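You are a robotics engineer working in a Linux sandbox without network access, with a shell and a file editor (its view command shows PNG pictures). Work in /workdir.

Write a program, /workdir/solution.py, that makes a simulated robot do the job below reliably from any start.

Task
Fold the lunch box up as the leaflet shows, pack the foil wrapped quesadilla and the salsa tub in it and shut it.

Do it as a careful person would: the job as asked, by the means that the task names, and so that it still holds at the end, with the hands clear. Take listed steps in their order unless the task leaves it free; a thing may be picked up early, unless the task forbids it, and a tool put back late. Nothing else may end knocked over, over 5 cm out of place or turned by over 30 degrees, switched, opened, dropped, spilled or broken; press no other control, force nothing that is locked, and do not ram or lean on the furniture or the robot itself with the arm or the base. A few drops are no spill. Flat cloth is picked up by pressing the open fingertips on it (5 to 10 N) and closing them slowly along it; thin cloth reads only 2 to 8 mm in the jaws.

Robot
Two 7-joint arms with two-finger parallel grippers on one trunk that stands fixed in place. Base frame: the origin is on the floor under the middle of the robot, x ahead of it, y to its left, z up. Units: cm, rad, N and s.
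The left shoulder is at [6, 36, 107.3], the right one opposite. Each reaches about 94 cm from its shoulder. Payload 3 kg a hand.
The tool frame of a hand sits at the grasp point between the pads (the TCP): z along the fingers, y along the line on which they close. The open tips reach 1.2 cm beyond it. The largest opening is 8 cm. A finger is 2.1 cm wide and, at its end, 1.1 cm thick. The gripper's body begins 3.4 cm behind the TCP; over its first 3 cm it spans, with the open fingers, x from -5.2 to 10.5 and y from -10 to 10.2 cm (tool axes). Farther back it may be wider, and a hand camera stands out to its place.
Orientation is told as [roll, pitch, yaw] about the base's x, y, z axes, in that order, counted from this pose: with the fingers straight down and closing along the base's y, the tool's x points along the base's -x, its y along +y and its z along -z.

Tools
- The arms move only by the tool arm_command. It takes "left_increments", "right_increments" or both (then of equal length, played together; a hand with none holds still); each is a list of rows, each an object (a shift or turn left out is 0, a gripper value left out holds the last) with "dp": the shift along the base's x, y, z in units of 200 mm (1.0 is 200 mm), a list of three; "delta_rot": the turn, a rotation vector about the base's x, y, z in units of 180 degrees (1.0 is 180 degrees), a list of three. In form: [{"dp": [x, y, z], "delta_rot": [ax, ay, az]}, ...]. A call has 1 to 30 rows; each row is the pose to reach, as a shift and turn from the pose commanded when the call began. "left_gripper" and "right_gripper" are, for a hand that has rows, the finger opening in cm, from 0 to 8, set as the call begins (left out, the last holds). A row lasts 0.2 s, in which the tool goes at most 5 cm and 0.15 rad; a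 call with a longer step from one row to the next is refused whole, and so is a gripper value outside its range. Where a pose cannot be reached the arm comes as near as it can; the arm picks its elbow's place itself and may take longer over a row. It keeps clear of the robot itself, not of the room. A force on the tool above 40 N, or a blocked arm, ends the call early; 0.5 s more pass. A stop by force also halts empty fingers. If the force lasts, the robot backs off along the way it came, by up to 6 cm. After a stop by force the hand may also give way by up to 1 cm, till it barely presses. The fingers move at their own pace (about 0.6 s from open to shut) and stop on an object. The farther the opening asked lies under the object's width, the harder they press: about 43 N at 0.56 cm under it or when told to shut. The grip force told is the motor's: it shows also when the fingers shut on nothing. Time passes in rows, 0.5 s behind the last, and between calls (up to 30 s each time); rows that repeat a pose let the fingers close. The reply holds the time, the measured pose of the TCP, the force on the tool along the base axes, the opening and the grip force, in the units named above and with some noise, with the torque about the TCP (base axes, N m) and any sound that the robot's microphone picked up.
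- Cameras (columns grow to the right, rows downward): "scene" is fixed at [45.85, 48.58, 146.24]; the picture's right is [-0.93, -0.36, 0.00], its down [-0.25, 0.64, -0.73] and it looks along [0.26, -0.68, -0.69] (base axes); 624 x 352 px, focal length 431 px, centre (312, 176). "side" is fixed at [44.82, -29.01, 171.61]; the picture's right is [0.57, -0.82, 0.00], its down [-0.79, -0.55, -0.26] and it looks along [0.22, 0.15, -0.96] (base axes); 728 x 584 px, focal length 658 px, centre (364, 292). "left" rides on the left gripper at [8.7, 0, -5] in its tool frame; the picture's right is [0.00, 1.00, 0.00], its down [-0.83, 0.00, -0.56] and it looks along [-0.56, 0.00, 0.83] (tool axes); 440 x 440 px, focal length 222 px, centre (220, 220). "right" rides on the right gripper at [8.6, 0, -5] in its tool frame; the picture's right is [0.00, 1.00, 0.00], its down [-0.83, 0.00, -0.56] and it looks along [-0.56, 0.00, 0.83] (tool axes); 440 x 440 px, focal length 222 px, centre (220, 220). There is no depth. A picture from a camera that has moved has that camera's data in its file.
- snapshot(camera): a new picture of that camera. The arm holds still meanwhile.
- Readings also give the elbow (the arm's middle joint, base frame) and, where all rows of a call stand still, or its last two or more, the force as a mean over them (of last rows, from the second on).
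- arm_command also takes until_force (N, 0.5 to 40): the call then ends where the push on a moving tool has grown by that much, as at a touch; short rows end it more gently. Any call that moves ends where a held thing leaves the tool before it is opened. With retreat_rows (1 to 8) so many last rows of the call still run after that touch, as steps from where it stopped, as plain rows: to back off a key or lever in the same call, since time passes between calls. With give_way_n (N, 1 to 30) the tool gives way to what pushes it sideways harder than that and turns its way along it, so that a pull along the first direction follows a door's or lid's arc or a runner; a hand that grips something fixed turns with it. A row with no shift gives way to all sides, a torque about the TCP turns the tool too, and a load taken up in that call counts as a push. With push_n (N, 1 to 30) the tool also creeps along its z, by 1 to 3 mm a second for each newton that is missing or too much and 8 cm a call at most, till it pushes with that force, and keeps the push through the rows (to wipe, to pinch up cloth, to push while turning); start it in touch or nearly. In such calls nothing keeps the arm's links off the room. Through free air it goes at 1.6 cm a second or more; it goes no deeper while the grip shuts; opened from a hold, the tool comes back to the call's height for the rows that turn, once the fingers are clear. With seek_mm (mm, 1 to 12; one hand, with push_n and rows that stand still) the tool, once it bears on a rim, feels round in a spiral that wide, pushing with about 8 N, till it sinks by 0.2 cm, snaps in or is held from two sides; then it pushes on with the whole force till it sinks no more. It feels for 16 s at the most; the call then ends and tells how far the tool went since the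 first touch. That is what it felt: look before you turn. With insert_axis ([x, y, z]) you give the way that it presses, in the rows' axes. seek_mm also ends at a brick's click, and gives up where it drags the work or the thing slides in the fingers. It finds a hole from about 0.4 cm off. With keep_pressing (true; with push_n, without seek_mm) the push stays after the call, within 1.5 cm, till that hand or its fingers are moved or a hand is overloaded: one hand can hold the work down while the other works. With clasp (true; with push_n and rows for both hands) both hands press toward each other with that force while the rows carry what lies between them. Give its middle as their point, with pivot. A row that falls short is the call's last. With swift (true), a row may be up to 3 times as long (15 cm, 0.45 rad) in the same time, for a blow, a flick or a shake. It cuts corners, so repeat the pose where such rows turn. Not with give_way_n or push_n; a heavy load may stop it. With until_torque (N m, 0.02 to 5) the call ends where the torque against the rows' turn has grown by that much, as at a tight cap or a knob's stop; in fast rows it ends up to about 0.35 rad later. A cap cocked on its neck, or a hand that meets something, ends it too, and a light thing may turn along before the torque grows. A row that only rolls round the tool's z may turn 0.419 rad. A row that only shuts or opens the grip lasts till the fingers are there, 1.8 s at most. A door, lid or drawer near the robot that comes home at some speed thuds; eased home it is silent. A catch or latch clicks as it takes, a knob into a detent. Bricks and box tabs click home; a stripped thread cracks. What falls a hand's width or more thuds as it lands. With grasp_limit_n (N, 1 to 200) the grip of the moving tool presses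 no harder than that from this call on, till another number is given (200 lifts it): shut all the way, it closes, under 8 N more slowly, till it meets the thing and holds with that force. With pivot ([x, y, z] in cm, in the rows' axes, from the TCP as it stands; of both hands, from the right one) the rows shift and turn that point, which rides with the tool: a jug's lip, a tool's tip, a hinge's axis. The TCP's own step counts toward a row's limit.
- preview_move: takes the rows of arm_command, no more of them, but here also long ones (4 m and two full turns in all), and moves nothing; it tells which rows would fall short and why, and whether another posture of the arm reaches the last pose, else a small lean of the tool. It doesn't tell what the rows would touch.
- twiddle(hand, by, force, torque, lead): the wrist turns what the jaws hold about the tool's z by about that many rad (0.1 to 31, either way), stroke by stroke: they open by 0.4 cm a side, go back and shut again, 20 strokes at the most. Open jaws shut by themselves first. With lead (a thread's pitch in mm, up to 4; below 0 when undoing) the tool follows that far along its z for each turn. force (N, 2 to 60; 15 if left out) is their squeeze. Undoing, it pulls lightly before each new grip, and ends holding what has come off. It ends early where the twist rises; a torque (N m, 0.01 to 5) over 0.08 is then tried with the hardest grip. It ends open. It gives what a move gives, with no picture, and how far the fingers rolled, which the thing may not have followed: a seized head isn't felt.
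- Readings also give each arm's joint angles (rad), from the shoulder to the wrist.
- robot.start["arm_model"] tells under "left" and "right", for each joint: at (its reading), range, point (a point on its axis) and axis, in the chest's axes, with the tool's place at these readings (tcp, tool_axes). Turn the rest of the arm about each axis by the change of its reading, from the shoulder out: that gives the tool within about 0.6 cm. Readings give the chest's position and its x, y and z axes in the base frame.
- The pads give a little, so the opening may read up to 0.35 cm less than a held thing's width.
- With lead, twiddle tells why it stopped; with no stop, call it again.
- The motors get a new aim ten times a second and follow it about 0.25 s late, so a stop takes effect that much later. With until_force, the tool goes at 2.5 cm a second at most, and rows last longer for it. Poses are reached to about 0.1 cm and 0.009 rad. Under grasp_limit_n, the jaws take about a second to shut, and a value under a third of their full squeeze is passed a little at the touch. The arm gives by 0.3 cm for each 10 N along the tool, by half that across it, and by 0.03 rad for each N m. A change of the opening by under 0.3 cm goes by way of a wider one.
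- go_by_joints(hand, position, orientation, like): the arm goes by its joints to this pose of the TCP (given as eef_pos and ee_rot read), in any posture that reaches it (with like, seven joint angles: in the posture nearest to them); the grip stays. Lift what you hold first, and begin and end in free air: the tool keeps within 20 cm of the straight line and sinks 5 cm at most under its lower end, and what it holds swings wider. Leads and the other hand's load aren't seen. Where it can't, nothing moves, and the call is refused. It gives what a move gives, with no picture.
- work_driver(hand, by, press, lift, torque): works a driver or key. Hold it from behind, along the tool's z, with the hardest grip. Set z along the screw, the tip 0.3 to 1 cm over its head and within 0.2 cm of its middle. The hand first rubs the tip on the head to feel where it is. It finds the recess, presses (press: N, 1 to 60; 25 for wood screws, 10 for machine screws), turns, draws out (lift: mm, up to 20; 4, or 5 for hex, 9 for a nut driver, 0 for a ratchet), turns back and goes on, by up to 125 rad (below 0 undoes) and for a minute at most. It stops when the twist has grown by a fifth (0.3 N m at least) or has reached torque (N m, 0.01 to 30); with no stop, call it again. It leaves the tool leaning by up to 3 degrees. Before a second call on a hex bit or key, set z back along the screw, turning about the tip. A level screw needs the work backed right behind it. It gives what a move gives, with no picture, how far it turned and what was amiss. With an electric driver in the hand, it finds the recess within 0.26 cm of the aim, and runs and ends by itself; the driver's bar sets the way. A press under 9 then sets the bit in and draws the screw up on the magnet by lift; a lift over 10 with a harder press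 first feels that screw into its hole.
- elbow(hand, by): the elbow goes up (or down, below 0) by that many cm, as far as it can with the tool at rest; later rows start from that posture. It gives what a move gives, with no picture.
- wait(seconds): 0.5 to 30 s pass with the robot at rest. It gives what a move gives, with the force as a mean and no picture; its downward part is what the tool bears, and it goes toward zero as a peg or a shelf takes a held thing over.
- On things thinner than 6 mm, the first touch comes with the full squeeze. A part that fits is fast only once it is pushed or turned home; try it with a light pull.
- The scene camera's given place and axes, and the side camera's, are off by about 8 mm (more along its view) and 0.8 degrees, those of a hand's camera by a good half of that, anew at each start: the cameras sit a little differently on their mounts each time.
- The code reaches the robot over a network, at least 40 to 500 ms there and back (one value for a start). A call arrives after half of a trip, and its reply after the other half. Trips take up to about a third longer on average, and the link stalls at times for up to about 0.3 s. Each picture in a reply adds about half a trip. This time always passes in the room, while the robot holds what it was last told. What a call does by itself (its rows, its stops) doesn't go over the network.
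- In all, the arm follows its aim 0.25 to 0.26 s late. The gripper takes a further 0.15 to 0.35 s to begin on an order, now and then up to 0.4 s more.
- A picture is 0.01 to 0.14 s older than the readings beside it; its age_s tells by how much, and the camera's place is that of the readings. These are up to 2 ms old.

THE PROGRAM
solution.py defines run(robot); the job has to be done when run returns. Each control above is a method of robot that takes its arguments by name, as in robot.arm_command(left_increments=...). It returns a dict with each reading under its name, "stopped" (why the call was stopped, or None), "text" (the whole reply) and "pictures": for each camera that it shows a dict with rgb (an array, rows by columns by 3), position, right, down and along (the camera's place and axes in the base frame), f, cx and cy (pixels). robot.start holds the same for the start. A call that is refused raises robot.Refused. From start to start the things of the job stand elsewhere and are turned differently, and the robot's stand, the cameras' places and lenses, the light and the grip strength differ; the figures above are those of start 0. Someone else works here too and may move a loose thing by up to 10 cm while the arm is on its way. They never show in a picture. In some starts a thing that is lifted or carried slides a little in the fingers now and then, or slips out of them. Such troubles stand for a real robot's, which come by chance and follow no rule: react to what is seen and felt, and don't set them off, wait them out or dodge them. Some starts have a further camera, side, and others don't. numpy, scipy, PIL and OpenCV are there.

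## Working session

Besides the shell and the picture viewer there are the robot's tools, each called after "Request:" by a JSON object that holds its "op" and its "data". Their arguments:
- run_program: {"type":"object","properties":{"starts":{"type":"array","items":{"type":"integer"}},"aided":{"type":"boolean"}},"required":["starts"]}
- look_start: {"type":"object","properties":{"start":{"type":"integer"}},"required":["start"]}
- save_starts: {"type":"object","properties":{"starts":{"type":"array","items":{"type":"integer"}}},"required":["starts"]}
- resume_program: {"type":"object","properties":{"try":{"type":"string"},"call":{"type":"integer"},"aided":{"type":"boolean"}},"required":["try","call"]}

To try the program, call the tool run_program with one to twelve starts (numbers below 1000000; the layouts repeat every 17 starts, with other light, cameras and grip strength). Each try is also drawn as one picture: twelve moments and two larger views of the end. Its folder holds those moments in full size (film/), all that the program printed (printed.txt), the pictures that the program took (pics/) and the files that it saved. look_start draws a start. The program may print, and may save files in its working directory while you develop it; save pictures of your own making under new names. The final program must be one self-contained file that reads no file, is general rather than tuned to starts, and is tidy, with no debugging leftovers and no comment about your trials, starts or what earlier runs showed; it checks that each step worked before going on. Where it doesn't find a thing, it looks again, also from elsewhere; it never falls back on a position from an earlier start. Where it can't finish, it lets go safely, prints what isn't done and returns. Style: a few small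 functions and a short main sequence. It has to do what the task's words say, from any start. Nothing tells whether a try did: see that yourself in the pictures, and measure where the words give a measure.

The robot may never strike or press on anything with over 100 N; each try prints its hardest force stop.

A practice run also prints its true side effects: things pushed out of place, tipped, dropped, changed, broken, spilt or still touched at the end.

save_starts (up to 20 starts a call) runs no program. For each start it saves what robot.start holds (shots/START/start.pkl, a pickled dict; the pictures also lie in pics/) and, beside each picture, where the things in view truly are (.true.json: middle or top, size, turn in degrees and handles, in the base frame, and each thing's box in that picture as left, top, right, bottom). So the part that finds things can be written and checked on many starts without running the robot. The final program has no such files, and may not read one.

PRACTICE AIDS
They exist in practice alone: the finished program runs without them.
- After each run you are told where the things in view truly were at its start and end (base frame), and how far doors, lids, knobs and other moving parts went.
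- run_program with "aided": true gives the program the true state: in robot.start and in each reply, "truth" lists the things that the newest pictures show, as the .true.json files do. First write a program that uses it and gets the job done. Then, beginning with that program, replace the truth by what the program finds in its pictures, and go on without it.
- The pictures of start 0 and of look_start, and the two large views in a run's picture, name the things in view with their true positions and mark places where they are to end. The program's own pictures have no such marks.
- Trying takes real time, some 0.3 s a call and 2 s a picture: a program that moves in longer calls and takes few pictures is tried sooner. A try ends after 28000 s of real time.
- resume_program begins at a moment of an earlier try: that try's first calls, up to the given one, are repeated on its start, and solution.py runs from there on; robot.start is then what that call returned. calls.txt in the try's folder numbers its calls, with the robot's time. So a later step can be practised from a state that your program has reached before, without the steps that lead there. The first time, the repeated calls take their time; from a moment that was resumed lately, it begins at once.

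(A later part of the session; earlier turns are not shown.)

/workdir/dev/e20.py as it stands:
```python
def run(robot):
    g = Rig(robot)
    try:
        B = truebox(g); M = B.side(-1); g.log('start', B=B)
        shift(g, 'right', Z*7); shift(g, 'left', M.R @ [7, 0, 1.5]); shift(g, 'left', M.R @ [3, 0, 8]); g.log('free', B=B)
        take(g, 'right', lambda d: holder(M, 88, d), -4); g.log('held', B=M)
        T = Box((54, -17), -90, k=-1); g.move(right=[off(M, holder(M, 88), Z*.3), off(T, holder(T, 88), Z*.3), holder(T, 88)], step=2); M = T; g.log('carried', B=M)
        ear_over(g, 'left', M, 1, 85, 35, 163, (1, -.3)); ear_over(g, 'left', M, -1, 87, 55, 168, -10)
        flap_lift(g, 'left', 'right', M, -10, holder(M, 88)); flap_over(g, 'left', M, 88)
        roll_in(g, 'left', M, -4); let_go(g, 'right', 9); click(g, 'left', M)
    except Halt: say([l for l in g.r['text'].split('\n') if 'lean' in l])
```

```bash
cd /workdir; tail -24 runs/081*/log.txt | sed -E 's/ [LR](BE|FE|IW|OW|WT)=[0-9]+\??//g' | cut -c1-220; grep -n "click" -B4 -A3 runs/073*/log.txt | cut -c1-260 | tail -22; sed -n '/== 8/,/== 9/p' runs/090_start0/log.txt | cut -c1-230
```

```text
[15] down: r[2.08 -0.52 3.11] F[-0.3 0.4 -1.2] g4.45 | BW=87 FW=88 @48.1,-3.0,-90
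[16] laid: | BW=87 FW=88 @48.1,-3.0,-90
[24] picked: r[52.15 -32.62 76.24] F[1.0 -0.5 0.5] g4.14 e[0.15 -0.02 -0.06] 0.2d | BW=87? FW=88? @48.1,-3.0,-90
[28] down: r[-2.60 -1.47 3.37] F[-0.6 -0.7 -0.6] g4.14 | BW=87 FW=88 @48.1,-3.0,-90
[29] laid: | BW=87 FW=88 @48.1,-2.9,-90
[('salsa tub', array([-2.6, -1.6,  1.3]), -124.0), ('foil wrapped quesadilla', array([34.7, -7.2,  0.8]), -6)]
[37] flap held: l[-3.68 6.08 18.07] F[-0.2 0.4 -0.3] g0.25 e[0.07 -0.06 0.13] 0.2d r[24.19 -2.98 16.07] F[-0.1 -0.6 0.8] g4.65 | BW=87 FW=88 TF=3 @48.2,-3.0,-90
[42] wing 90: l[-3.76 6.04 18.05] F[-1.8 -2.3 0.8] g0.25 r[8.88 5.54 12.10] F[2.4 1.7 -0.4] g4.03 | BW=87 FW=88 RLW=88 TF=3 @47.9,-2.8,-91
[43] wing 135: l[-3.79 6.11 18.08] F[-2.5 0.7 -0.1] g0.25 e[-0.04 -0.03 0.14] 0.3d r[6.86 5.56 12.17] F[1.5 -0.3 0.5] g4.04 e[0.10 -0.19 0.09] 0.3d | BW=87 FW=88 RLW=130 TF=3 @48.0,-2.8,-90
[44] wing pinched: l[-3.62 6.09 18.07] F[-0.3 0.2 0.2] g0.25 e[0.13 -0.05 0.13] 0.1d r[5.80 5.54 12.04] F[-0.3 -0.1 0.5] g1.35 | BW=87 FW=87 LID=2 RLW=161 @48.6,-3.0,-90
[50] wing 90: l[8.84 5.40 11.97] F[2.3 1.6 0.4] g3.98 r[-5.88 5.52 12.03] F[-1.9 -2.5 0.9] g0.63 e[-0.05 -0.15 -0.05] 0.6d | BW=87 FW=87? LLW=86 LID=2 RLW=172 @48.2,-3.1,-89
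[51] wing 135: l[6.78 5.60 12.05] F[2.0 0.2 0.1] g4.03 e[0.02 -0.15 -0.03] 0.2d r[-5.94 5.63 12.04] F[-2.7 0.3 -0.8] g0.58 | BW=87 FW=87? LLW=128 LID=2 RLW=172 @48.5,-3.0,-91
[52] wing pinched: l[5.77 5.61 12.01] F[0.8 0.5 -0.4] g1.74 r[-5.79 5.54 12.06] F[-0.9 -0.5 0.6] g0.58 | BW=87 FW=87? LLW=155 LID=2 RLW=172 @48.6,-2.7,-93
[54] wing free: r[13.93 5.59 13.06] F[-0.2 0.6 0.8] g5.02 | BW=87 FW=87? LLW=172 LID=2 RLW=103 @48.5,-3.2,-88
[59] tucked: l[-5.71 5.61 12.02] F[-0.3 -0.7 0.1] g0.59 r[1.16 5.21 14.84] F[0.7 -0.1 3.0] g3.53 | BW=87 FW=87? LLW=172 LID=2 RLW=103 TF=109 @48.4,-3.1,-90
[61] wing free: l[13.95 5.61 13.17] F[-0.2 -0.1 0.2] g4.99 e[0.12 -0.06 0.09] 0.3d r[-1.13 5.20 14.81] F[-1.5 -1.8 2.9] g3.53 | BW=87 FW=87? LLW=103 LID=2 RLW=103 TF=109 @48.4,-3.1,-90
[65] pinned: l[9.23 0.09 6.43] F[1.4 -0.6 15.1] g5.99 r[-1.12 5.19 14.82] F[-0.7 -0.6 3.3] g3.51 | BW=87 FW=87 LLW=103 LID=3 RLW=103 TF=109 @48.4,-3.1,-90
[66] lid 30 : l[-9.22 0.11 6.43] F[-0.8 1.1 14.8] g5.99 r[1.26 0.43 13.05] F[-0.1 0.5 4.4] g3.60 e[0.09 -0.01 0.16] 0.5d | BW=92 FW=87 LLW=103 LID=28 RLW=103 TF=111 @48.4,-3.1,-90
[67] lid 55 : l[-9.22 0.11 6.43] F[-0.5 0.1 15.5] g5.99 r[1.22 -2.09 10.22] F[-0.6 -0.5 3.4] g3.64 | BW=92 FW=87 LLW=103 LID=53 RLW=103 TF=112 @48.4,-3.1,-90
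[68] lid 63 : l[-9.22 0.11 6.43] F[-1.2 -0.3 14.9] g5.99 r[1.17 -2.56 9.34] F[2.4 -3.1 4.6] g3.61 e[0.00 -0.04 0.20] 0.4d | BW=92? FW=87 LLW=103 LID=60 RLW=103 TF=110 @48.4,-3.1,-90
[69] lid 69 : l[-9.23 0.11 6.43] F[-1.7 -0.2 15.5] g5.99 r[1.15 -2.85 8.61] F[2.5 -4.5 4.2] g3.56 | BW=92? FW=87 LLW=103 LID=68 RLW=103 TF=106 @48.4,-3.1,-89
   STOP stopped in row 2 (right hand): the held thing left the tool; the commanded pose is now the measured one
[70] HALT: l[48.21 6.32 80.43] F[-0.1 0.7 14.5] g5.99 r[44.96 -4.09 82.06] F[0.0 0.6 1.4] g3.52 | BW=92? FW=87 LLW=103 LID=75 RLW=103 TF=99 @48.4,-3.1,-89
[]
1-closer [ 7.83 -0.82  3.15] [-1.7 -0.2 -1.3] L 4.9 g 1.39 gf 0.8 [89.5, 67.8, 106.2, 91.7, 90.0] 
2-clamp up [ 7.81 -0.79  2.33] [-0.3  0.3  0. ] L 0.7 g 1.38 gf 1.1 [89.6, 66.0, 107.9, 87.4, 88.5] 
3-pinch [ 7.99 -0.94  2.33] [-0.69  0.31  0.1 ] L 0.8 g 0.94 gf 4.2 [90.1, 67.5, 112.4, 87.4, 88.2] 
4:push [ 7.98 -0.86  1.83] [ 3.5  -5.66 29.  ] L -0.2 g 0.94 gf 5.6 [90.0, 90.9, 89.7, 87.0, 88.1] heard: click, click
5-pinch [ 7.99 -0.94  1.95] [0.1 1.2 8.2] L 1.3 g 0.93 gf 3.9 [89.8, 90.6, 90.0, 87.2, 88.0] 
6-push [ 7.98 -0.91  1.86] [ 2.4 -3.  28.9] L -0.1 g 0.93 gf 4.1 [89.9, 90.6, 90.0, 87.2, 88.0] 
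7-clamp up [ 8.1  -0.95  1.95] [-1.3 -1.1 10.9] L 1.0 g 1.44 gf 0.1 [89.4, 89.4, 89.8, 87.1, 88.0] 
== 8 lock_right_side t 391.9
[246] hold_box:15 l[12.2 -3.4 23.9] F[0.7 -0.3 -0.8] g0.02 | BW=61 FW=80 LFE=76 RBE=80 RFE=88 ROW=45 RWT=2 @54.2,-9.6,-92
[247] hold_box:15 l[14.9 1.3 24.1] F[-0.3 -0.9 -0.1] g0.02 | BW=62 FW=80 LFE=76 RBE=80 RFE=88 ROW=45 RWT=2 @54.2,-9.6,-92
[248] hold_box:15 | BW=62 FW=80 LFE=76 RBE=80 RFE=88 ROW=45 RWT=2 @54.2,-9.6,-92
   FIT hold_box:15 lunch box q=0.85 err [ 0.07  0.16 -0.01] 0.5 prior [0.16 0.3 ] back 64/62
[249] swing_front:4 r[3.6 -5.3 4.2] F[-1.4 -1.0 7.0] g0.22 | BW=62 FW=90 LFE=76 RBE=80 RFE=88 ROW=45 RWT=2 @54.2,-9.6,-92
[250] lock_right_side:8 l[14.9 1.2 24.2] F[-0.4 0.3 -0.1] g6.21 r[3.6 -5.3 4.2] F[1.3 -1.9 9.2] g0.22 | BW=62 FW=90 LFE=76 RBE=80 RFE=88 ROW=45 RWT=2 @54.2,-9.6,-92
[251] lock_right_side:8 l[14.9 7.9 12.8] F[-0.2 0.8 0.4] g6.21 r[3.6 -5.3 4.2] F[0.8 0.2 7.6] g0.22 | BW=62 FW=90 LFE=76 RBE=80 RFE=88 ROW=45 RWT=2 @54.2,-9.6,-92
[252] lock_right_side:8 l[15.1 7.7 8.7] F[0.5 -0.1 0.4] g6.21 r[3.6 -5.3 4.2] F[1.3 -1.6 8.2] g0.22 | BW=62 FW=90 LFE=76? RBE=80 RFE=88 ROW=45 RWT=2 @54.2,-9.6,-92
[253] lock_right_side:9 l[8.9 3.2 7.3] F[-0.1 1.3 -0.9] g6.22 r[3.6 -5.3 4.2] F[-0.4 -0.2 5.9] g0.22 | BW=83 FW=90 LFE=76 LLW=3 RBE=80 RFE=88 ROW=45 RWT=2 @54.2,-9.6,-92
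[254] lock_right_side:10 l[8.8 2.5 6.3] F[5.6 1.3 2.8] g6.25 r[3.7 -5.2 4.2] F[2.9 -0.2 6.7] g0.22 | BW=87 FW=90 LFE=76 LLW=3 RBE=83 RFE=88 ROW=44 RWT=2 @54.2,-9.7,-93
[255] lock_right_side:10 l[8.8 2.4 6.2] F[7.5 3.3 4.7] g6.27 r[3.7 -5.2 4.2] F[4.2 -0.6 7.9] g0.22 | BW=89 FW=90 LFE=76 LLW=2 RBE=84 RFE=88 ROW=44 RWT=2 @54.2,-9.8,-93
[256] lock_right_side:11 l[8.7 2.3 5.2] F[6.8 1.6 11.9] g6.26 r[3.7 -5.3 4.2] F[4.1 -1.0 6.3] g0.22 | BW=89 FW=90 LFE=77 LLW=2 RBE=85 RFE=88 ROW=44 RWT=2 @54.2,-9.8,-93
[257] release:2 l[8.9 2.6 4.8] F[3.8 1.0 13.6] g6.24 r[3.2 -4.7 4.0] F[-1.0 0.4 0.1] g2.52 | BW=86 FW=93 LBE=2 LFE=75 RBE=82 RFE=88 ROW=44 RWT=2 @53.7,-10.2,-94
[258] release:2 l[8.9 2.6 4.8] F[4.1 -0.3 14.3] g6.24 r[3.3 -4.7 11.2] F[0.7 -0.4 -1.1] g2.52 | BW=86 FW=93 LBE=2 LFE=75 RBE=82? RFE=88 ROW=44? RWT=2 @53.7,-10.2,-94 tilt1
[259] lock_right_side:13 l[8.8 2.7 4.7] F[5.4 -0.3 15.7] g6.24 r[3.8 -4.7 24.1] F[-0.2 0.1 0.0] g2.52 | BW=86 FW=93 LBE=2 LFE=75 RBE=82 RFE=88 ROW=44? RWT=2? @53.6,-10.2,-94 tilt1
[260] lock_right_side:13 l[8.9 2.5 4.7] F[1.4 1.1 16.0] g6.24 r[14.3 3.6 24.2] F[0.0 -0.2 -0.2] g2.52 | BW=86 FW=93 LBE=2 LFE=75 RBE=81 RFE=88? ROW=44? RWT=2? @53.6,-10.2,-95 tilt1
[261] lock_right_side:13 l[8.9 2.5 4.7] F[1.4 1.1 16.0] g6.24 | BW=86 FW=93 LBE=2 LFE=75 RBE=81 RFE=88? ROW=44? RWT=2? @53.6,-10.2,-95 tilt1
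   FIT lock_right_side:13 lunch box q=0.91 err [-0.19  0.14 -0.01] 0.0 prior [-0.59  0.71] front 94/93 back 87/86 right side 46/44
[262] roll_in:11 l[8.8 2.6 4.7] F[3.0 1.4 14.5] g6.21 r[14.2 3.6 24.2] F[-0.7 0.0 0.0] g5.04 | BW=86 FW=93 LBE=2 LFE=76 RBE=81 RFE=88? ROW=44? RWT=2? @53.6,-10.2,-95 tilt1
[263] roll_in:11 l[8.9 2.6 4.6] F[2.4 1.3 15.8] g6.21 r[21.8 -0.5 11.2] F[0.4 0.1 0.1] g5.04 | BW=86 FW=93 LBE=3 LFE=76 RBE=81? RFE=88? ROW=44? RWT=2 @53.5,-10.2,-95 tilt1
[264] roll_in:11 l[8.8 2.6 4.6] F[0.6 1.6 14.1] g6.20 r[21.7 -0.4 5.2] F[-1.4 -0.8 -0.1] g5.04 | BW=86 FW=93 LBE=3 LFE=76 RBE=81? RFE=88? ROW=44 RWT=2 @53.5,-10.2,-95 tilt1
[265] roll_in:12 l[8.8 2.6 4.6] F[2.3 1.9 15.7] g6.20 r[12.2 -0.5 9.1] F[0.4 -0.4 0.3] g5.04 | BW=86? FW=93? LBE=3 LFE=76 RBE=89 RFE=89 RIW=3 ROW=88 RWT=5 @53.5,-10.2,-95 tilt1
[266] roll_in:13 l[8.8 2.6 4.7] F[0.7 1.0 15.4] g6.23 r[7.9 -0.4 4.4] F[-2.3 0.1 2.8] g5.07 | BW=86? FW=92 LBE=3 LFE=76 RBE=90 RFE=90 RIW=64 ROW=90 RWT=69 @53.5,-10.2,-95
[267] roll_in:14 l[8.9 2.6 4.7] F[2.6 0.1 16.8] g6.24 r[7.7 -0.4 3.1] F[-0.8 -0.6 1.0] g5.06 | BW=86? FW=92 LBE=3 LFE=75 RBE=90 RFE=90 RIW=77 ROW=90 RWT=69 @53.5,-10.3,-95
[268] roll_in:16 l[8.9 2.6 4.6] F[0.7 0.1 15.3] g6.24 r[7.7 -0.3 3.0] F[-2.0 -0.1 -0.5] g3.18 | BW=86? FW=92 LBE=3 LFE=75 RBE=89 RFE=90 RIW=88 ROW=89 RWT=70 @53.5,-10.3,-95
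[269] roll_in:16 l[8.9 2.6 4.6] F[1.4 1.7 14.5] g6.23 r[7.8 -0.3 3.1] F[3.1 0.1 0.4] g1.41 | BW=86? FW=92 LBE=4 LFE=75 RBE=89 RFE=89 RIW=101 ROW=89 RWT=71 @53.5,-10.3,-95 tilt1
[270] lock_right_side:18 l[8.8 2.4 5.5] F[1.0 0.0 -0.5] g6.24 | BW=85 FW=82 LBE=3 LFE=76 RBE=89 RFE=89 RIW=102 ROW=89 RWT=71 @53.5,-10.2,-95 tilt3
[271] lock_right_side:19 l[15.9 3.1 6.9] F[0.7 -0.6 0.7] g6.23 r[7.8 -0.2 3.1] F[-2.2 -1.7 1.0] g1.41 | BW=82 FW=81 LFE=76? RBE=89 RFE=89 RIW=103 ROW=89 RWT=70 @53.3,-10.0,-95 tilt1
   STOP stopped in row 4 (right hand): the held thing left the tool; the commanded pose is now the measured one | 
[272] click_home:4 l[16.2 3.0 6.6] F[0.1 -0.0 0.0] g6.23 r[7.7 -0.2 2.3] F[-0.1 0.4 1.1] g1.40 | BW=81 FW=81 LFE=76? RBE=89 RFE=89 RIW=106 ROW=90 RWT=68 @53.4,-10.5,-95
[273] click_home:4 r[7.8 -0.2 2.3] F[0.1 -0.1 1.0] g1.40 | BW=81 FW=81 LFE=76? RBE=89 RFE=89 RIW=106 ROW=90 RWT=67 @53.3,-10.2,-95
[274] click_home:5 r[8.0 -0.2 2.3] F[0.6 0.7 0.6] g0.92 | BW=82 FW=81 LFE=76? RBE=90 RFE=90 RIW=112 ROW=90 RWT=68 @53.3,-10.0,-95
[275] click_home:6 l[15.7 3.0 6.7] F[0.6 0.7 0.4] g6.23 r[8.0 -0.3 1.8] F[2.7 -8.2 28.4] g0.92 | BW=82 FW=82 LFE=76? RBE=90 RFE=90 RIW=108 ROW=90 RWT=73 @53.4,-10.0,-95
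[276] click_home:7 l[15.7 2.9 6.6] F[0.1 0.1 0.3] g6.23 r[8.0 -0.2 2.2] F[0.8 0.4 2.7] g3.05 | BW=82 FW=82 LFE=76? RBE=90 RFE=90 RIW=99 ROW=90 RWT=68 @53.5,-10.0,-95
[277] click_home:11 r[8.0 -0.2 2.1] F[0.5 3.8 9.9] g3.05 | BW=82 FW=82 LFE=76? RBE=90 RFE=90 RIW=98 ROW=90 RWT=69 @53.4,-10.0,-95
[278] click_home:12 r[8.0 -0.3 2.0] F[-1.1 3.2 7.8] g1.45 | BW=82 FW=82 LFE=76? RBE=90 RFE=90 RIW=106 ROW=90 RWT=70 @53.4,-10.0,-95
[279] click_home:4 r[7.9 -0.3 1.9] F[3.4 2.6 23.1] g1.44 | BW=82 FW=82 LFE=76? RBE=91 RFE=91 RIW=107 ROW=90 RWT=70 @53.4,-10.0,-95
[280] click_home:4 r[8.0 -0.3 2.0] F[1.7 3.6 12.9] g1.46 | BW=82 FW=82 LFE=76? RBE=90 RFE=90 RIW=106 ROW=90 RWT=70 @53.4,-10.0,-95
[281] click_home:5 r[8.0 -0.2 2.0] F[0.0 3.0 11.0] g0.94 | BW=82 FW=82 LFE=76? RBE=90 RFE=90 RIW=108 ROW=90 RWT=72 @53.1,-9.9,-95
[282] click_home:6 r[8.0 -0.3 1.8] F[2.7 0.1 25.6] g0.95 | BW=83 FW=83 LFE=76? RBE=90 RFE=90 RIW=101 ROW=90 RWT=80 @53.2,-9.9,-95 heard: click, click
[283] click_home:7 r[8.0 -0.3 2.0] F[0.1 -1.6 4.1] g3.05 | BW=83 FW=83 LFE=76? RBE=90 RFE=90 RIW=101 ROW=90 RWT=78 @53.2,-9.9,-95
[284] click_home:13 r[8.1 -0.5 7.5] F[-0.8 0.8 0.3] g3.05 | BW=83? FW=83? LFE=76 RBE=89 RFE=89 RIW=101 ROW=90 RWT=78 @53.2,-9.9,-95
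== 9 crease_left_flap t 457.1
```

```bash
cd /workdir; sed -n '/== 8/,/== 11/p' runs/090_start14/log.txt | sed -E 's/ (LLW|RLW|LID|LBE|LOW)=-?[0-4]\??//g' | awk 'NR>6' | grep -v "hold_box\|take_hold\|swing_front" | cut -c1-210
```

```text
[250] lock_right_side:8 l[14.9 1.0 24.2] F[0.1 -0.8 0.0] g6.19 r[3.8 -5.2 4.3] F[-0.6 0.2 6.0] g0.26 | BW=61 FW=90 LFE=78 RBE=81 RFE=90 ROW=45 RWT=2 @54.2,-10.0,-93
[251] lock_right_side:8 l[14.9 7.7 12.8] F[-0.5 -0.8 0.3] g6.19 r[3.7 -5.2 4.3] F[1.9 -0.6 7.8] g0.26 | BW=61 FW=90 LFE=78 RBE=81 RFE=90 ROW=45 RWT=2 @54.2,-10.0,-93
[252] lock_right_side:8 l[15.0 7.7 8.8] F[-0.5 0.7 0.2] g6.19 r[3.7 -5.2 4.3] F[-0.6 -0.3 7.1] g0.26 | BW=61? FW=90 LFE=78 RBE=81 RFE=90 ROW=45 RWT=2 @54.2,-10.0,-93
[253] lock_right_side:9 l[8.8 3.0 7.3] F[1.4 0.2 -1.4] g6.20 r[3.7 -5.3 4.3] F[-0.5 -0.5 5.4] g0.26 | BW=85 FW=90 LFE=78 RBE=81 RFE=90 ROW=44 RWT=2 @54.2,-10.0,-92
[254] lock_right_side:10 l[8.8 2.4 6.4] F[5.1 2.9 4.4] g6.23 r[3.7 -5.2 4.3] F[1.2 -0.5 8.0] g0.26 | BW=89 FW=90 LFE=78 RBE=85 RFE=90 ROW=44 RWT=2 @54.2,-10.1,-93
[255] lock_right_side:10 l[8.8 2.3 6.3] F[7.8 3.3 6.6] g6.23 r[3.6 -5.3 4.3] F[3.3 -1.7 6.7] g0.26 | BW=90 FW=90 LFE=78 RBE=86 RFE=90 ROW=44 RWT=2 @54.2,-10.2,-93
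[256] lock_right_side:11 l[8.5 2.3 5.4] F[6.9 2.5 14.0] g6.22 r[3.7 -5.3 4.3] F[4.6 -2.7 7.9] g0.26 | BW=91 FW=90 LFE=78 RBE=87 RFE=90 ROW=44 RWT=2 @54.2,-10.2,-93
[257] release:2 l[8.6 2.3 5.4] F[5.8 1.8 13.9] g6.27 r[3.3 -5.2 4.2] F[-0.2 -0.8 0.3] g2.47 | BW=91 FW=83 LFE=76 RBE=86 RFE=90 ROW=44 RWT=2 @54.2,-10.4,-93
[258] release:2 l[8.9 3.0 4.5] F[1.7 -0.4 10.3] g6.19 r[3.4 -4.0 11.2] F[0.4 0.7 -0.3] g2.47 | BW=81 FW=93 LFE=72 RBE=86? RFE=90 ROW=44 RWT=2 @53.1,-10.8,-94 tilt1
[259] lock_right_side:13 l[9.0 3.1 4.3] F[2.8 -0.1 16.5] g6.19 r[3.6 -4.1 24.1] F[-0.1 -0.8 -0.6] g2.47 | BW=81 FW=92 LFE=72 RBE=81 RFE=90 ROW=44? RWT=2? @53.0,-10.8,-94 tilt2
[260] lock_right_side:13 l[9.1 3.1 4.3] F[2.0 -0.2 15.5] g6.20 r[14.0 4.0 24.2] F[-0.1 0.1 0.3] g2.47 | BW=80 FW=92 LFE=72 RBE=81 RFE=90? ROW=44? RWT=2? @53.0,-10.9,-94 tilt2
[261] lock_right_side:13 l[9.1 3.1 4.3] F[2.0 -0.2 15.5] g6.20 | BW=80 FW=92 LFE=72 RBE=81 RFE=90? ROW=44? RWT=2? @53.0,-10.9,-94 tilt2
   FIT lock_right_side:13 lunch box q=0.84 err [-0.3   0.07 -0.01] -0.7 prior [-0.84  1.19] front 93/92 back 81/80 right side 48/44
[262] roll_in:11 l[9.0 3.1 4.3] F[2.7 -0.1 15.8] g6.19 r[14.0 4.0 24.2] F[0.5 0.4 -0.5] g5.05 | BW=80 FW=92 LFE=72 RBE=81 RFE=90? ROW=44? RWT=2? @53.0,-10.9,-94 tilt2
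[263] roll_in:11 l[9.0 3.1 4.3] F[3.8 -0.5 15.1] g6.21 r[21.5 -0.9 11.4] F[0.3 -0.1 0.2] g5.05 | BW=80 FW=92 LFE=73 RBE=81? RFE=90? ROW=44 RWT=2 @53.0,-10.9,-94 tilt2
[264] roll_in:11 l[9.1 3.0 4.3] F[1.0 3.0 12.8] g6.20 r[21.5 -0.6 5.3] F[-0.2 0.7 0.0] g5.05 | BW=80 FW=92 LFE=73 RBE=81? RFE=90? ROW=44 RWT=2 @53.0,-10.9,-95 tilt2
[265] roll_in:12 l[9.1 3.1 4.2] F[3.0 0.6 14.5] g6.22 r[11.9 -0.4 9.0] F[0.2 -0.2 -0.6] g5.04 | BW=80? FW=92? LFE=73 RBE=89 RFE=90 RIW=3 ROW=89 RWT=4 @52.9,-10.9,-95 tilt2
[266] roll_in:13 l[9.0 3.1 4.3] F[0.5 -0.0 15.6] g6.22 r[7.7 -0.5 4.3] F[-2.5 0.5 2.8] g5.08 | BW=80? FW=92 LFE=72 RBE=91 RFE=92 RIW=70 ROW=91 RWT=63 @52.9,-10.9,-95
[267] roll_in:14 l[9.0 3.1 4.3] F[0.9 0.6 15.6] g6.22 r[7.8 -0.5 3.1] F[-0.0 0.1 1.3] g5.05 | BW=80? FW=92 LFE=72 RBE=91 RFE=92 RIW=84 ROW=91 RWT=62 @52.9,-10.9,-95
[268] roll_in:16 l[9.0 3.1 4.3] F[0.9 0.3 14.5] g6.18 r[7.7 -0.5 3.0] F[-1.3 -0.0 0.4] g3.16 | BW=80? FW=92 LFE=73 RBE=90 RFE=90 RIW=97 ROW=90 RWT=63 @52.9,-10.9,-95 tilt1
[269] roll_in:16 l[9.1 3.1 4.2] F[2.1 1.0 14.6] g6.18 r[7.8 -0.5 3.0] F[0.8 0.1 0.5] g1.43 | BW=80? FW=92 LFE=73 RBE=90 RFE=90 RIW=110 ROW=90 RWT=63 @52.9,-10.9,-95 tilt2
[270] lock_right_side:18 l[9.1 2.9 5.2] F[0.4 -0.1 -0.2] g6.18 | BW=80? FW=81 LFE=75 RBE=89 RFE=89 RIW=111 ROW=90 RWT=62 @52.9,-10.9,-95 tilt2
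[271] lock_right_side:19 l[19.0 3.9 14.5] F[0.2 0.4 0.1] g6.18 | BW=81 FW=81 LFE=75? RBE=89 RFE=89 RIW=111 ROW=90 RWT=62 @52.9,-10.9,-94 tilt2
[272] click_home:4 r[7.7 -0.5 2.3] F[1.1 0.3 2.9] g1.43 | BW=81 FW=81 LFE=75? RBE=89 RFE=89 RIW=112 ROW=90 RWT=61 @52.9,-10.9,-95
[273] click_home:5 r[8.0 -0.7 2.3] F[-0.4 -0.2 0.2] g0.89 | BW=81 FW=81 LFE=75? RBE=90 RFE=90 RIW=118 ROW=90 RWT=61 @52.9,-10.6,-94
[274] click_home:6 l[18.8 3.6 14.5] F[-0.1 0.3 -0.9] g6.18 r[7.9 -0.4 1.8] F[3.7 -5.6 25.7] g0.96 | BW=82 FW=82 LFE=75? RBE=90 RFE=90 RIW=111 ROW=90 RWT=69 @52.9,-10.6,-95
[275] click_home:7 r[8.0 -0.5 2.2] F[-0.1 0.2 2.6] g3.06 | BW=81 FW=81 LFE=75? RBE=90 RFE=90 RIW=104 ROW=90 RWT=63 @53.0,-10.6,-95
[276] click_home:11 r[7.9 -0.5 2.1] F[0.9 1.8 8.6] g3.06 | BW=81 FW=81 LFE=75? RBE=90 RFE=90 RIW=102 ROW=90 RWT=64 @53.0,-10.6,-95
[277] click_home:12 r[7.9 -0.5 2.1] F[0.3 -1.1 8.4] g1.50 | BW=81 FW=81 LFE=75? RBE=90 RFE=90 RIW=111 ROW=90 RWT=65 @53.0,-10.6,-95
[278] click_home:4 r[7.9 -0.6 1.9] F[1.9 -5.4 22.9] g1.50 | BW=82 FW=82 LFE=75? RBE=90 RFE=90 RIW=106 ROW=90 RWT=69 @53.0,-10.6,-95
[279] click_home:4 r[8.0 -0.6 2.0] F[-2.3 2.7 14.4] g1.50 | BW=82 FW=82 LFE=75? RBE=90 RFE=90 RIW=108 ROW=90 RWT=70 @53.0,-10.6,-95 tilt1
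[280] click_home:5 r[8.0 -0.5 2.0] F[-0.9 -4.3 13.1] g0.92 | BW=82 FW=82 LFE=75? RBE=90 RFE=90 RIW=109 ROW=90 RWT=71 @53.0,-10.7,-95
[281] click_home:6 r[8.0 -0.6 1.8] F[2.4 5.3 26.7] g0.97 | BW=83 FW=83 LFE=75? RBE=90 RFE=90 RIW=101 ROW=90 RWT=80 @53.1,-10.7,-94 heard: click, click
[282] click_home:7 r[8.1 -0.7 2.1] F[-0.4 -0.8 4.4] g2.95 | BW=83 FW=83 LFE=75? RBE=90 RFE=90 RIW=101 ROW=90 RWT=78 @53.1,-10.6,-94
[283] click_home:13 l[18.7 3.8 14.5] F[-0.2 0.0 -0.2] g6.18 r[8.3 -0.7 7.8] F[-1.3 0.0 -0.5] g2.95 | BW=83 FW=83 LFE=75? RBE=89 RFE=89 RIW=101 ROW=90 RWT=78 @53.1,-10.6,-94
== 9 crease_left_flap t 480.2
[296] carry_box:3 r[4.8 -5.4 4.6] F[-0.9 0.4 -0.8] g0.28 | BW=83 FW=88 LFE=75 RBE=89 RFE=89 RIW=101 ROW=90 RWT=78 @53.8,-17.3,-90 tilt1
[297] carry_box:4 l[30.2 -1.9 24.2] F[0.2 0.7 -0.6] g6.18 r[4.8 -5.5 4.5] F[2.9 -2.0 8.2] g0.28 | BW=83 FW=88 LFE=75 RBE=89 RFE=89 RIW=101 ROW=90 RWT=78 @53.9,-17.2,-90
[300] start_back_ear:4 l[15.1 2.1 24.1] F[0.3 0.3 0.0] g6.98 r[4.9 -5.4 4.5] F[3.4 -2.3 11.1] g0.28 | BW=83 FW=88 LFE=75 RBE=89 RFE=89 RIW=101 ROW=90 RWT=78 @53.9,-17.1,-90
[301] start_back_ear:4 l[17.5 3.8 11.8] F[-0.0 0.1 0.2] g6.98 r[4.9 -5.4 4.5] F[1.5 -1.0 8.5] g0.28 | BW=83 FW=88 LFE=75 RBE=89 RFE=89 RIW=101 ROW=90 RWT=78 @53.9,-17.1,-90
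[302] start_back_ear:4 l[17.7 3.8 6.6] F[0.5 1.0 -0.2] g6.98 r[4.9 -5.4 4.5] F[0.8 -3.3 12.1] g0.28 | BW=83? FW=88 LFE=75 RBE=89 RFE=89 RIW=101 ROW=90 RWT=78 @53.9,-17.1,-90
[303] start_back_ear:5 l[12.5 3.9 3.6] F[0.3 0.2 -0.1] g6.98 r[4.8 -5.4 4.5] F[0.2 -1.8 9.5] g0.28 | BW=83? FW=88 LFE=75 RBE=89 RFE=89 RIW=101 ROW=90 RWT=78 @53.9,-17.1,-90
[304] start_back_ear:6 l[10.8 0.1 10.5] F[-0.4 0.2 0.5] g6.98 r[4.8 -5.4 4.5] F[-1.3 -0.6 9.3] g0.28 | BW=83? FW=888 LFE=78 RBE=89 RFE=89 RIW=101 ROW=90 RWT=78 @53.9,-17.1,-90
[305] fold_ear:5 l[10.8 0.1 10.5] F[0.4 0.5 -0.1] g0.01 r[4.8 -5.4 4.5] F[-0.6 -0.4 8.3] g0.28 | BW=83? FW=888 LFE=78 RBE=89 RFE=89 RIW=101 ROW=90 RWT=78 @53.9,-17.1,-90
[306] fold_ear:5 l[15.8 5.0 9.9] F[-0.0 0.8 0.2] g0.01 r[4.8 -5.4 4.5] F[-0.1 -0.8 8.3] g0.28 | BW=83 FW=888 LFE=78? RBE=89 RFE=89 RIW=101 ROW=90 RWT=78 @53.9,-17.1,-90
[307] fold_ear:6 l[12.7 5.0 4.0] F[0.1 0.1 0.4] g0.01 r[4.8 -5.4 4.5] F[-0.1 -1.5 8.3] g0.28 | BW=83? FW=888 LFE=78 RBE=89 RFE=89 RIW=101 ROW=90 RWT=78 @53.9,-17.1,-90
[308] fold_ear:7 l[5.6 2.9 4.4] F[0.6 -1.1 -0.8] g0.01 r[4.8 -5.5 4.5] F[-1.0 1.0 7.6] g0.28 | BW=83 FW=8860 LFE=78 RBE=89 RFE=89 RIW=101 ROW=90 RWT=78 @54.0,-17.1,-90
[309] fold_ear:9 l[12.5 2.3 9.1] F[0.0 -0.5 0.3] g0.01 r[4.8 -5.4 4.5] F[-0.3 -0.2 7.5] g0.28 | BW=83? FW=88 LBE=85 LFE=78 RBE=89 RFE=89 RIW=101 ROW=90 RWT=78 @53.9,-17.1,-90
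[310] fold_ear:5 l[12.5 2.3 10.0] F[0.4 -0.3 -0.9] g0.01 r[4.8 -5.4 4.5] F[0.3 -1.0 7.9] g0.28 | BW=83? FW=88 LBE=85 LFE=78 RBE=89 RFE=89 RIW=101 ROW=90 RWT=78 @53.9,-17.1,-90
[311] fold_ear:5 l[14.3 -3.5 10.0] F[0.4 0.4 -0.1] g0.01 r[4.8 -5.4 4.5] F[-0.1 -1.7 9.0] g0.28 | BW=83? FW=88 LBE=85 LFE=78 RBE=89 RFE=89 RIW=101 ROW=90 RWT=78 @53.9,-17.1,-90
[312] fold_ear:6 l[11.5 -3.6 4.0] F[-0.5 -0.7 1.0] g0.01 r[4.8 -5.4 4.5] F[-1.1 -1.1 8.6] g0.28 | BW=83 FW=88 LBE=85 LFE=78 RBE=89 RFE=89 RIW=101 ROW=90 RWT=78 @53.9,-17.1,-90
[313] fold_ear:7 l[5.7 -2.6 4.2] F[0.7 -0.1 1.6] g0.01 r[4.8 -5.4 4.5] F[-0.8 0.2 6.9] g0.28 | BW=83 FW=88 LBE=85 LFE=162 RBE=89 RFE=89 RIW=101 ROW=90 RWT=78 @53.9,-17.1,-90
[314] fold_ear:9 l[12.0 -2.8 9.0] F[1.0 0.3 0.0] g0.01 r[4.8 -5.4 4.5] F[-1.2 -0.2 7.9] g0.28 | BW=83? FW=88 LBE=85 LFE=88 RBE=89 RFE=89 RIW=101 ROW=90 RWT=78 @53.9,-17.1,-90
[316] crease_flap:14 r[5.3 -5.4 8.6] F[-1.0 -0.6 0.4] g0.28 | BW=83? FW=88 LBE=85 LFE=88 RBE=89 RFE=89 RIW=101 ROW=90 RWT=78 @53.9,-16.6,-90 tilt6
[317] crease_flap:15 l[11.4 -2.7 11.5] F[-0.1 -0.7 -0.2] g0.01 r[5.3 -5.4 8.6] F[-0.7 0.6 -0.4] g0.28 | BW=83? FW=87 LBE=85 LFE=88 RBE=89 RFE=89 RIW=101 ROW=90 RWT=78 @53.9,-16.6,-90 tilt6
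[318] crease_flap:15 l[22.8 -3.1 11.6] F[-0.1 -0.2 1.1] g0.01 | BW=83 FW=87 LBE=85? LFE=88 RBE=89 RFE=89 RIW=101 ROW=90 RWT=78 @53.9,-16.6,-90 tilt6
[319] crease_flap:15 l[22.7 -3.1 8.8] F[0.7 -0.2 -0.3] g0.01 | BW=83 FW=87 LBE=85? LFE=88 RBE=89 RFE=89 RIW=101 ROW=90 RWT=78 @53.9,-16.6,-90 tilt6
[320] crease_flap:16 l[18.9 -3.1 4.0] F[1.1 -1.0 0.4] g0.01 | BW=83 FW=86 LBE=85 LFE=88 RBE=89 RFE=89 RIW=101 ROW=90 RWT=78 @53.9,-16.7,-90 tilt6
[321] crease_flap:18 l[16.3 -3.1 4.9] F[1.2 1.0 -0.7] g0.01 r[4.9 -5.4 4.5] F[0.2 0.1 9.0] g0.28 | BW=83 FW=88 LBE=85 LFE=88 LIW=84 LWT=9 RBE=89 RFE=89 RIW=101 ROW=90 RWT=78 @53.9,-17.0,-90
[322] crease_flap:20 l[12.4 -2.9 9.2] F[0.9 -0.3 -0.1] g0.01 r[4.9 -5.4 4.5] F[-1.2 -1.7 9.6] g0.28 | BW=83? FW=88 LBE=85 LFE=88 LIW=6 LOW=69 LWT=7 RBE=89 RFE=89 RIW=101 ROW=90 RWT=78 @53.9,-17.0,-90
[324] crease_flap:23 l[21.3 -3.1 12.4] F[-0.5 0.9 -1.2] g0.01 r[4.9 -5.4 4.5] F[1.4 0.6 9.5] g0.28 | BW=83 FW=88 LBE=85? LFE=88 LOW=69? RBE=89 RFE=89 RIW=101 ROW=90 RWT=78 @53.9,-17.0,-90
[326] crease_flap:25 l[21.5 -3.0 24.2] F[0.5 0.3 -0.4] g0.01 r[4.9 -5.4 4.5] F[0.7 2.2 7.7] g0.28 | BW=83 FW=88 LBE=85 LFE=889 RBE=89 RFE=89 RIW=101 ROW=90 RWT=78 @53.9,-17.0,-90
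[327] crease_flap:25 l[14.8 2.1 24.2] F[1.1 -0.2 -0.5] g0.01 r[4.8 -5.4 4.5] F[-0.7 0.7 8.8] g0.28 | BW=83 FW=88 LBE=85 LFE=889? RBE=89 RFE=89 RIW=101 ROW=90 RWT=78 @53.9,-17.0,-90
[328] crease_flap:25 r[4.8 -5.4 4.5] F[-0.7 0.7 8.8] g0.28 | BW=83 FW=88 LBE=85 LFE=889? RBE=89 RFE=89 RIW=101 ROW=90 RWT=78 @53.9,-17.0,-90
   FIT crease_flap:25 lunch box q=0.91 err [-0.02  0.14 -0.01] 0.8 prior [0.21 0.2 ] left side 41/39 back 85/83
== 10 lock_left_side t 564.1
[331] roll_in:11 l[15.0 2.1 24.2] F[0.9 -0.6 0.1] g5.04 r[4.8 -5.4 4.5] F[-0.7 -0.6 9.5] g0.28 | BW=83 FW=88 LBE=85 LFE=889? RBE=89 RFE=89 RIW=101 ROW=90 RWT=78 @53.9,-17.0,-90
[332] roll_in:11 l[22.6 -0.9 10.3] F[0.2 0.2 -0.9] g5.04 r[4.8 -5.4 4.5] F[0.6 -0.4 9.5] g0.28 | BW=83 FW=88 LBE=85? LFE=889? RBE=89 RFE=89 RIW=101 ROW=90 RWT=78 @53.9,-17.0,-90
[333] roll_in:11 l[22.5 -0.9 4.5] F[-0.4 -0.3 0.7] g5.04 r[4.8 -5.4 4.5] F[-0.8 -1.3 9.3] g0.28 | BW=83 FW=88 LBE=85? LFE=889 RBE=89 RFE=89 RIW=101 ROW=90 RWT=78 @53.9,-17.0,-90
[334] roll_in:12 l[12.3 -0.8 9.0] F[0.3 1.5 0.5] g5.03 r[4.9 -5.5 4.5] F[-0.0 -1.8 10.5] g0.28 | BW=83? FW=88 LBE=89 LFE=89 LIW=3 LOW=87 LWT=4 RBE=89 RFE=89 RIW=101 ROW=90 RWT=78 @53.9,-17.0,-90
[335] roll_in:13 l[8.1 -0.7 4.4] F[-1.5 0.4 2.4] g5.06 r[4.9 -5.4 4.5] F[0.6 -1.0 9.4] g0.28 | BW=83? FW=88 LBE=90 LFE=90 LIW=44 LOW=90 LWT=88 RBE=89 RFE=89 RIW=101 ROW=90 RWT=78 @53.9,-17.0,-90
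[336] roll_in:14 l[8.1 -0.7 3.2] F[-1.0 0.2 2.8] g5.06 r[4.9 -5.4 4.5] F[-0.8 0.6 9.3] g0.28 | BW=83? FW=88 LBE=89 LFE=90 LIW=60 LOW=90 LWT=89 RBE=89 RFE=89 RIW=101 ROW=90 RWT=78 @53.9,-17.0,-90
[337] roll_in:16 l[8.1 -0.8 3.1] F[-2.2 -0.4 0.8] g3.18 r[4.8 -5.4 4.5] F[0.1 -1.4 8.6] g0.28 | BW=84 FW=88 LBE=89 LFE=89 LIW=71 LOW=89 LWT=90 RBE=89 RFE=89 RIW=101 ROW=90 RWT=78 @53.9,-17.0,-90
[338] roll_in:16 l[7.7 -0.7 3.2] F[-3.8 -0.4 0.7] g1.71 r[4.9 -5.4 4.5] F[-4.0 0.3 8.7] g0.28 | BW=84 FW=87 LBE=89 LFE=89 LIW=85 LOW=89 LWT=82 RBE=89 RFE=89 RIW=101 ROW=90 RWT=78 @53.9,-16.7,-90
[339] release:2 l[7.7 -0.5 3.2] F[-0.2 -1.1 0.1] g1.67 r[4.8 -5.5 4.5] F[-0.6 -0.7 0.1] g2.46 | BW=84 FW=87 LBE=89 LFE=89 LIW=87 LOW=89 LWT=81 RBE=89 RFE=89 RIW=101 ROW=90 RWT=78 @53.9,-16.6,-89
[340] release:2 l[7.7 -0.6 3.2] F[0.0 -0.2 0.7] g1.60 r[9.1 -6.0 10.0] F[-0.3 0.6 1.3] g2.46 | BW=84 FW=87 LBE=89 LFE=89 LIW=89 LOW=89 LWT=80 RBE=89? RFE=89 RIW=101 ROW=90 RWT=78 @53.9,-16.6,-89
[341] click_home:4 l[7.6 -0.5 3.1] F[4.7 -4.3 11.9] g1.61 r[9.0 -6.1 10.0] F[-0.5 0.2 -0.7] g2.46 | BW=84 FW=87 LBE=90 LFE=90 LIW=93 LOW=90 LWT=76 RBE=89? RFE=89 RIW=101 ROW=90 RWT=78 @54.0,-16.7,-89
[342] click_home:4 l[7.7 -0.5 2.8] F[1.5 -1.3 16.3] g1.65 | BW=84 FW=87 LBE=90 LFE=90 LIW=94 LOW=90 LWT=75 RBE=89? RFE=89 RIW=101 ROW=90 RWT=78 @54.0,-16.8,-89
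[343] click_home:5 l[8.1 -0.6 2.3] F[1.3 0.6 9.9] g0.92 | BW=84 FW=87 LBE=90 LFE=90 LIW=100 LOW=90 LWT=81 RBE=89? RFE=89 RIW=101 ROW=90 RWT=78 @54.1,-17.1,-89 heard: click, click
[344] click_home:6 l[8.0 -0.5 2.3] F[5.5 -5.4 25.8] g0.92 | BW=84 FW=87 LBE=90 LFE=90 LIW=99 LOW=90 LWT=81 RBE=89? RFE=89 RIW=101 ROW=90 RWT=78 @54.0,-17.1,-89
[345] click_home:7 l[8.1 -0.5 2.2] F[-0.7 0.7 0.2] g3.00 r[8.5 -6.2 10.0] F[0.2 0.8 0.2] g2.46 | BW=84 FW=87 LBE=89 LFE=89 LIW=98 LOW=90 LWT=81 RBE=89? RFE=89 RIW=101 ROW=90 RWT=78 @54.1,-17.2,-89
[346] click_home:13 l[8.3 -0.4 7.9] F[0.7 -0.3 0.0] g3.00 | BW=84? FW=87 LBE=89 LFE=89 LIW=98 LOW=90 LWT=81 RBE=89? RFE=89 RIW=101 ROW=90 RWT=78 @54.1,-17.2,-89
== 11 place_box t 594.0
```

```bash
cd /workdir; grep -n "clamp" dev/s[4-7].py dev/e1[7-9].py dev/e20.py | cut -c1-260; grep -n "clamp" runs/063*/log.txt runs/07[3-7]*/log.txt | cut -c1-260 | tail -12
```

```text
dev/s5.py:7:def clamp(B, u, v, z, G=6.2):
dev/s5.py:9:def clamp_walls(g, h, B, inward):
dev/s5.py:10:    fly(g, h, clamp(B, 14, 11, 7.5), inward, 4, 6.2)
dev/s5.py:11:    g.move(**{h: [clamp(B, 8, 11, 5.9), clamp(B, 8, 6.2, 5.9)]}, step=1.5); g.log('forward', B=B)
dev/s5.py:12:    exact(g, h, clamp(B, 7.5, 5.45, 4.9), step=.6); g.log('above', B=B)
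dev/e17.py:11:        clamp_walls(g, 'left', M, -4); let_go(g, 'right'); g.log('let go', B=B); B = truebox(g)
dev/e19.py:16:                shift(g, 'left', Z*.1, step=.1); snd(g, 'clamp up')
runs/073_start14/log.txt:2:clamp up [ 7.81 -0.79  2.33] [-0.3  0.3  0. ] L 0.7 g 1.38 gf 1.1 [89.6, 66.0, 107.9, 87.4, 88.5] 
runs/073_start14/log.txt:7:clamp up [ 8.1  -0.95  1.95] [-1.3 -1.1 10.9] L 1.0 g 1.44 gf 0.1 [89.4, 89.4, 89.8, 87.1, 88.0] 
runs/073_start14/log.txt:8:clamp up [ 8.1  -0.95  1.96] [-1.2 -0.7  9.9] L -0.6 g 1.44 gf 0.0 [89.4, 89.4, 89.8, 87.1, 88.0] 
runs/073_start14/log.txt:9:clamp up [ 8.1  -0.95  1.96] [-0.9  0.1 10.8] L 0.2 g 1.44 gf 0.1 [89.4, 89.4, 89.8, 87.1, 88.0] 
runs/073_start14/log.txt:10:clamp up [ 8.1  -0.95  1.96] [-1.3  0.5 10.3] L 0.0 g 1.44 gf 0.0 [89.4, 89.4, 89.8, 87.1, 88.0] 
runs/073_start14/log.txt:11:clamp up [ 8.1  -0.94  1.96] [-1.2 -0.6  9.5] L 0.6 g 1.44 gf 0.0 [89.4, 89.4, 89.8, 87.1, 88.0] 
runs/073_start14/log.txt:12:clamp up [ 8.1  -0.94  1.95] [-0.3 -1.  11.4] L 0.4 g 1.44 gf 0.0 [89.4, 89.4, 89.8, 87.1, 88.0] 
runs/073_start14/log.txt:13:clamp up [ 8.1  -0.94  1.96] [-0.6 -0.2 10.2] L 0.1 g 1.44 gf 0.0 [89.4, 89.4, 89.8, 87.1, 88.0] 
runs/073_start14/log.txt:14:clamp up [ 8.1  -0.94  1.96] [-0.8 -0.9  9.8] L -0.3 g 1.44 gf 0.0 [89.4, 89.4, 89.8, 87.1, 88.0] 
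```

```bash
cd /workdir; cat dev/e19.py; cat runs/073_start14/log.txt | head -3 | cut -c1-200; tail -14 runs/063*/log.txt | cut -c1-250; ls runs | sed -n '60,78p' | tr '\n' ' '
```

```text
def snd(g, tag):
    s = [l for l in g.r['text'].split('\n') if not l.startswith(('left', 'right', 'time_s', 'chest', 'stops so'))]
    t = g.truth; B = truebox(g)
    say(tag, B.local(g.meas('right')[0]), B.R.T @ g.force('right'), 'L', g.force('left')[2], 'g', g.r['right_finger_gap'], 'gf', g.r['right_grasp_force'], [t['lunch box '+n]['now'] for n in ('right outer wall', 'right wall top', 'right inner wall', 'front wall', 'back wall')], ' '.join(s)[:200])
def run(robot):
    g = Rig(robot)
    try:
        B = truebox(g)
        g.move(right=[g.cmd['right']]*2, grip=1.4); sync(g, 'right'); sync(g, 'left')
        g.move(left=[g.cmd['left']]*3, grip=5.8, push_n=3, insert_axis=DN); snd(g, 'closer')
        for top in (90.5, 89, 86):
            g.move(right=[g.cmd['right']]*2, grip=1.4); sync(g, 'right')
            shift(g, 'right', Z*1); exact(g, 'right', truebox(g).pose((8, -1, 1.15), hand(270, 0, 0)), step=.3)
            for i in range(8):
                if g.truth['lunch box front wall']['now'] < top: break
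                shift(g, 'left', Z*.1, step=.1); snd(g, 'clamp up')
            g.move(right=[g.cmd['right']]*3, grip=.85); snd(g, 'pinch')
            g.move(right=[g.cmd['right']]*12, push_n=28); snd(g, 'push')
        g.move(right=[g.cmd['right']]*3, grip=3); snd(g, 'open')
    except Halt: say([l for l in g.r['text'].split('\n') if 'lean' in l])
closer [ 7.83 -0.82  3.15] [-1.7 -0.2 -1.3] L 4.9 g 1.39 gf 0.8 [89.5, 67.8, 106.2, 91.7, 90.0] 
clamp up [ 7.81 -0.79  2.33] [-0.3  0.3  0. ] L 0.7 g 1.38 gf 1.1 [89.6, 66.0, 107.9, 87.4, 88.5] 
pinch [ 7.99 -0.94  2.33] [-0.69  0.31  0.1 ] L 0.8 g 0.94 gf 4.2 [90.1, 67.5, 112.4, 87.4, 88.2] 
[27] back top: l[7.64 3.66 4.29] F[9.6 1.7 1.1] g2.52 e[0.52 0.08 0.13] 1.1d r[-4.01 -5.73 4.00] F[-8.9 1.9 5.0] g0.55 e[-0.37 0.22 -0.02] 1.7d | BW=82 FW=80 LBE=109 LFE=74 LLW=11 RBE=76 RFE=79 ROW=40 @50.8,-11.4,-101 tilt2
[28] back free: l[14.41 2.45 9.84] F[0.7 0.7 -0.5] g2.53 r[-3.61 -5.86 3.87] F[-0.3 0.2 -0.2] g0.25 e[0.03 0.09 -0.15] 0.5d | BW=82? FW=80 LBE=54 LFE=74 RBE=73 RFE=79 ROW=40 @50.0,-10.0,-90
[29] ears done: r[-3.51 -5.34 3.97] F[-0.3 -0.5 4.9] g0.25 e[0.13 -0.07 -0.11] 0.2d | BW=68 FW=90 LBE=54 LFE=74 RBE=72 RFE=84 ROW=40 @49.9,-9.9,-90
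[33] forward: l[8.95 3.08 7.10] F[0.4 0.9 -0.2] g6.23 r[-3.53 -5.35 3.97] F[-0.6 -0.8 2.2] g0.25 e[0.11 -0.08 -0.11] 0.2d | BW=83 FW=90 LBE=54 LFE=74 LLW=2 RBE=76 RFE=85 ROW=39 @49.9,-9.9,-90
[35] above: l[8.57 2.49 6.15] F[7.0 3.2 2.7] g6.31 e[0.18 0.14 -0.07] 0.4d r[-3.67 -5.38 3.95] F[-4.6 -0.9 3.3] g0.25 e[-0.03 -0.11 -0.13] 0.7d | BW=89 FW=90 LBE=54 LFE=74 RBE=83 RFE=85 ROW=38 @49.9,-10.2,-91
[36] pressed: l[8.18 2.35 4.87] F[2.5 3.2 11.7] g6.25 r[-3.62 -5.34 3.94] F[-2.8 -0.6 4.1] g0.25 e[0.02 -0.07 -0.14] 0.5d | BW=89 FW=91 LBE=54 LFE=77 RBE=83 RFE=86 ROW=38 @49.9,-10.1,-91
[38] let go: l[-8.09 2.35 4.66] F[-1.4 2.0 15.4] g6.23 e[0.09 -0.00 -0.21] 0.4d r[3.85 -5.40 10.07] F[1.0 0.6 0.1] g2.46 | BW=87 FW=93 LBE=54 LFE=78 RBE=81 RFE=88 ROW=38 @49.8,-10.1,-91
[41] flap 88: l[-8.25 2.40 4.61] F[-1.1 2.8 15.0] g6.25 e[0.07 -0.01 -0.26] 0.3d r[10.38 -1.39 10.36] F[0.2 1.0 -0.9] g0.00 e[0.00 0.11 0.13] 0.1d | BW=87 FW=93? LBE=54 LFE=78 RBE=89 RFE=89 RIW=3 ROW=84 RWT=4 @49.7,-10.1,-91 tilt1
[42] b 50: l[-8.30 2.39 4.59] F[-1.6 0.8 14.8] g6.25 e[0.02 -0.02 -0.28] 0.4d r[6.03 -1.50 9.60] F[1.1 1.7 1.2] g0.00 | BW=87 FW=93? LBE=54 LFE=79 LOW=2 RBE=90 RFE=90 RIW=13 ROW=90 RWT=37 @49.7,-10.1,-91 tilt2
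[43] b 85: l[-8.18 2.42 4.58] F[0.4 2.1 15.1] g6.26 e[0.14 0.01 -0.29] 0.3d r[8.38 0.20 7.21] F[9.4 -5.1 16.8] g5.59 e[0.30 0.20 0.55] 1.0d | BW=87 FW=93? LBE=54 LFE=79 RBE=85 RFE=89 RIW=-2 ROW=60 RWT=32 @49.7,-10.1,-91
[44] b 105: l[-8.52 2.47 4.57] F[-7.3 1.1 15.4] g6.27 e[-0.20 0.07 -0.30] 0.5d r[8.55 0.29 5.84] F[18.0 1.9 16.5] g5.80 e[0.69 0.29 0.53] 1.7d | BW=86 FW=93? LBE=54 LFE=81 RBE=81 RFE=89 RIW=-39 ROW=40 RWT=93 @49.8,-9.6,-90
   STOP stopped in row 6 (right hand): the force on the tool passed its limit at 48 N (the readings are from after the stop); the commanded pose is now the measured one
[45] HALT: l[52.51 -1.58 78.63] F[1.2 0.7 4.7] g6.27 r[50.07 -17.46 80.41] F[-0.4 0.3 0.0] g5.55 | BW=85 FW=93? LBE=54 LFE=81 RBE=84 RFE=89 RIW=-68 ROW=58 RWT=112 @49.7,-9.6,-90
[]
060_start14 061_start14 062_start14 063_start14 064_start14 065_start14 066_start14 067_start14 068_start14 069_start14 070_start14 071_start14 072_start14 073_start14 074_start14 075_start14 076_start14 077_start14 078_start14 
```

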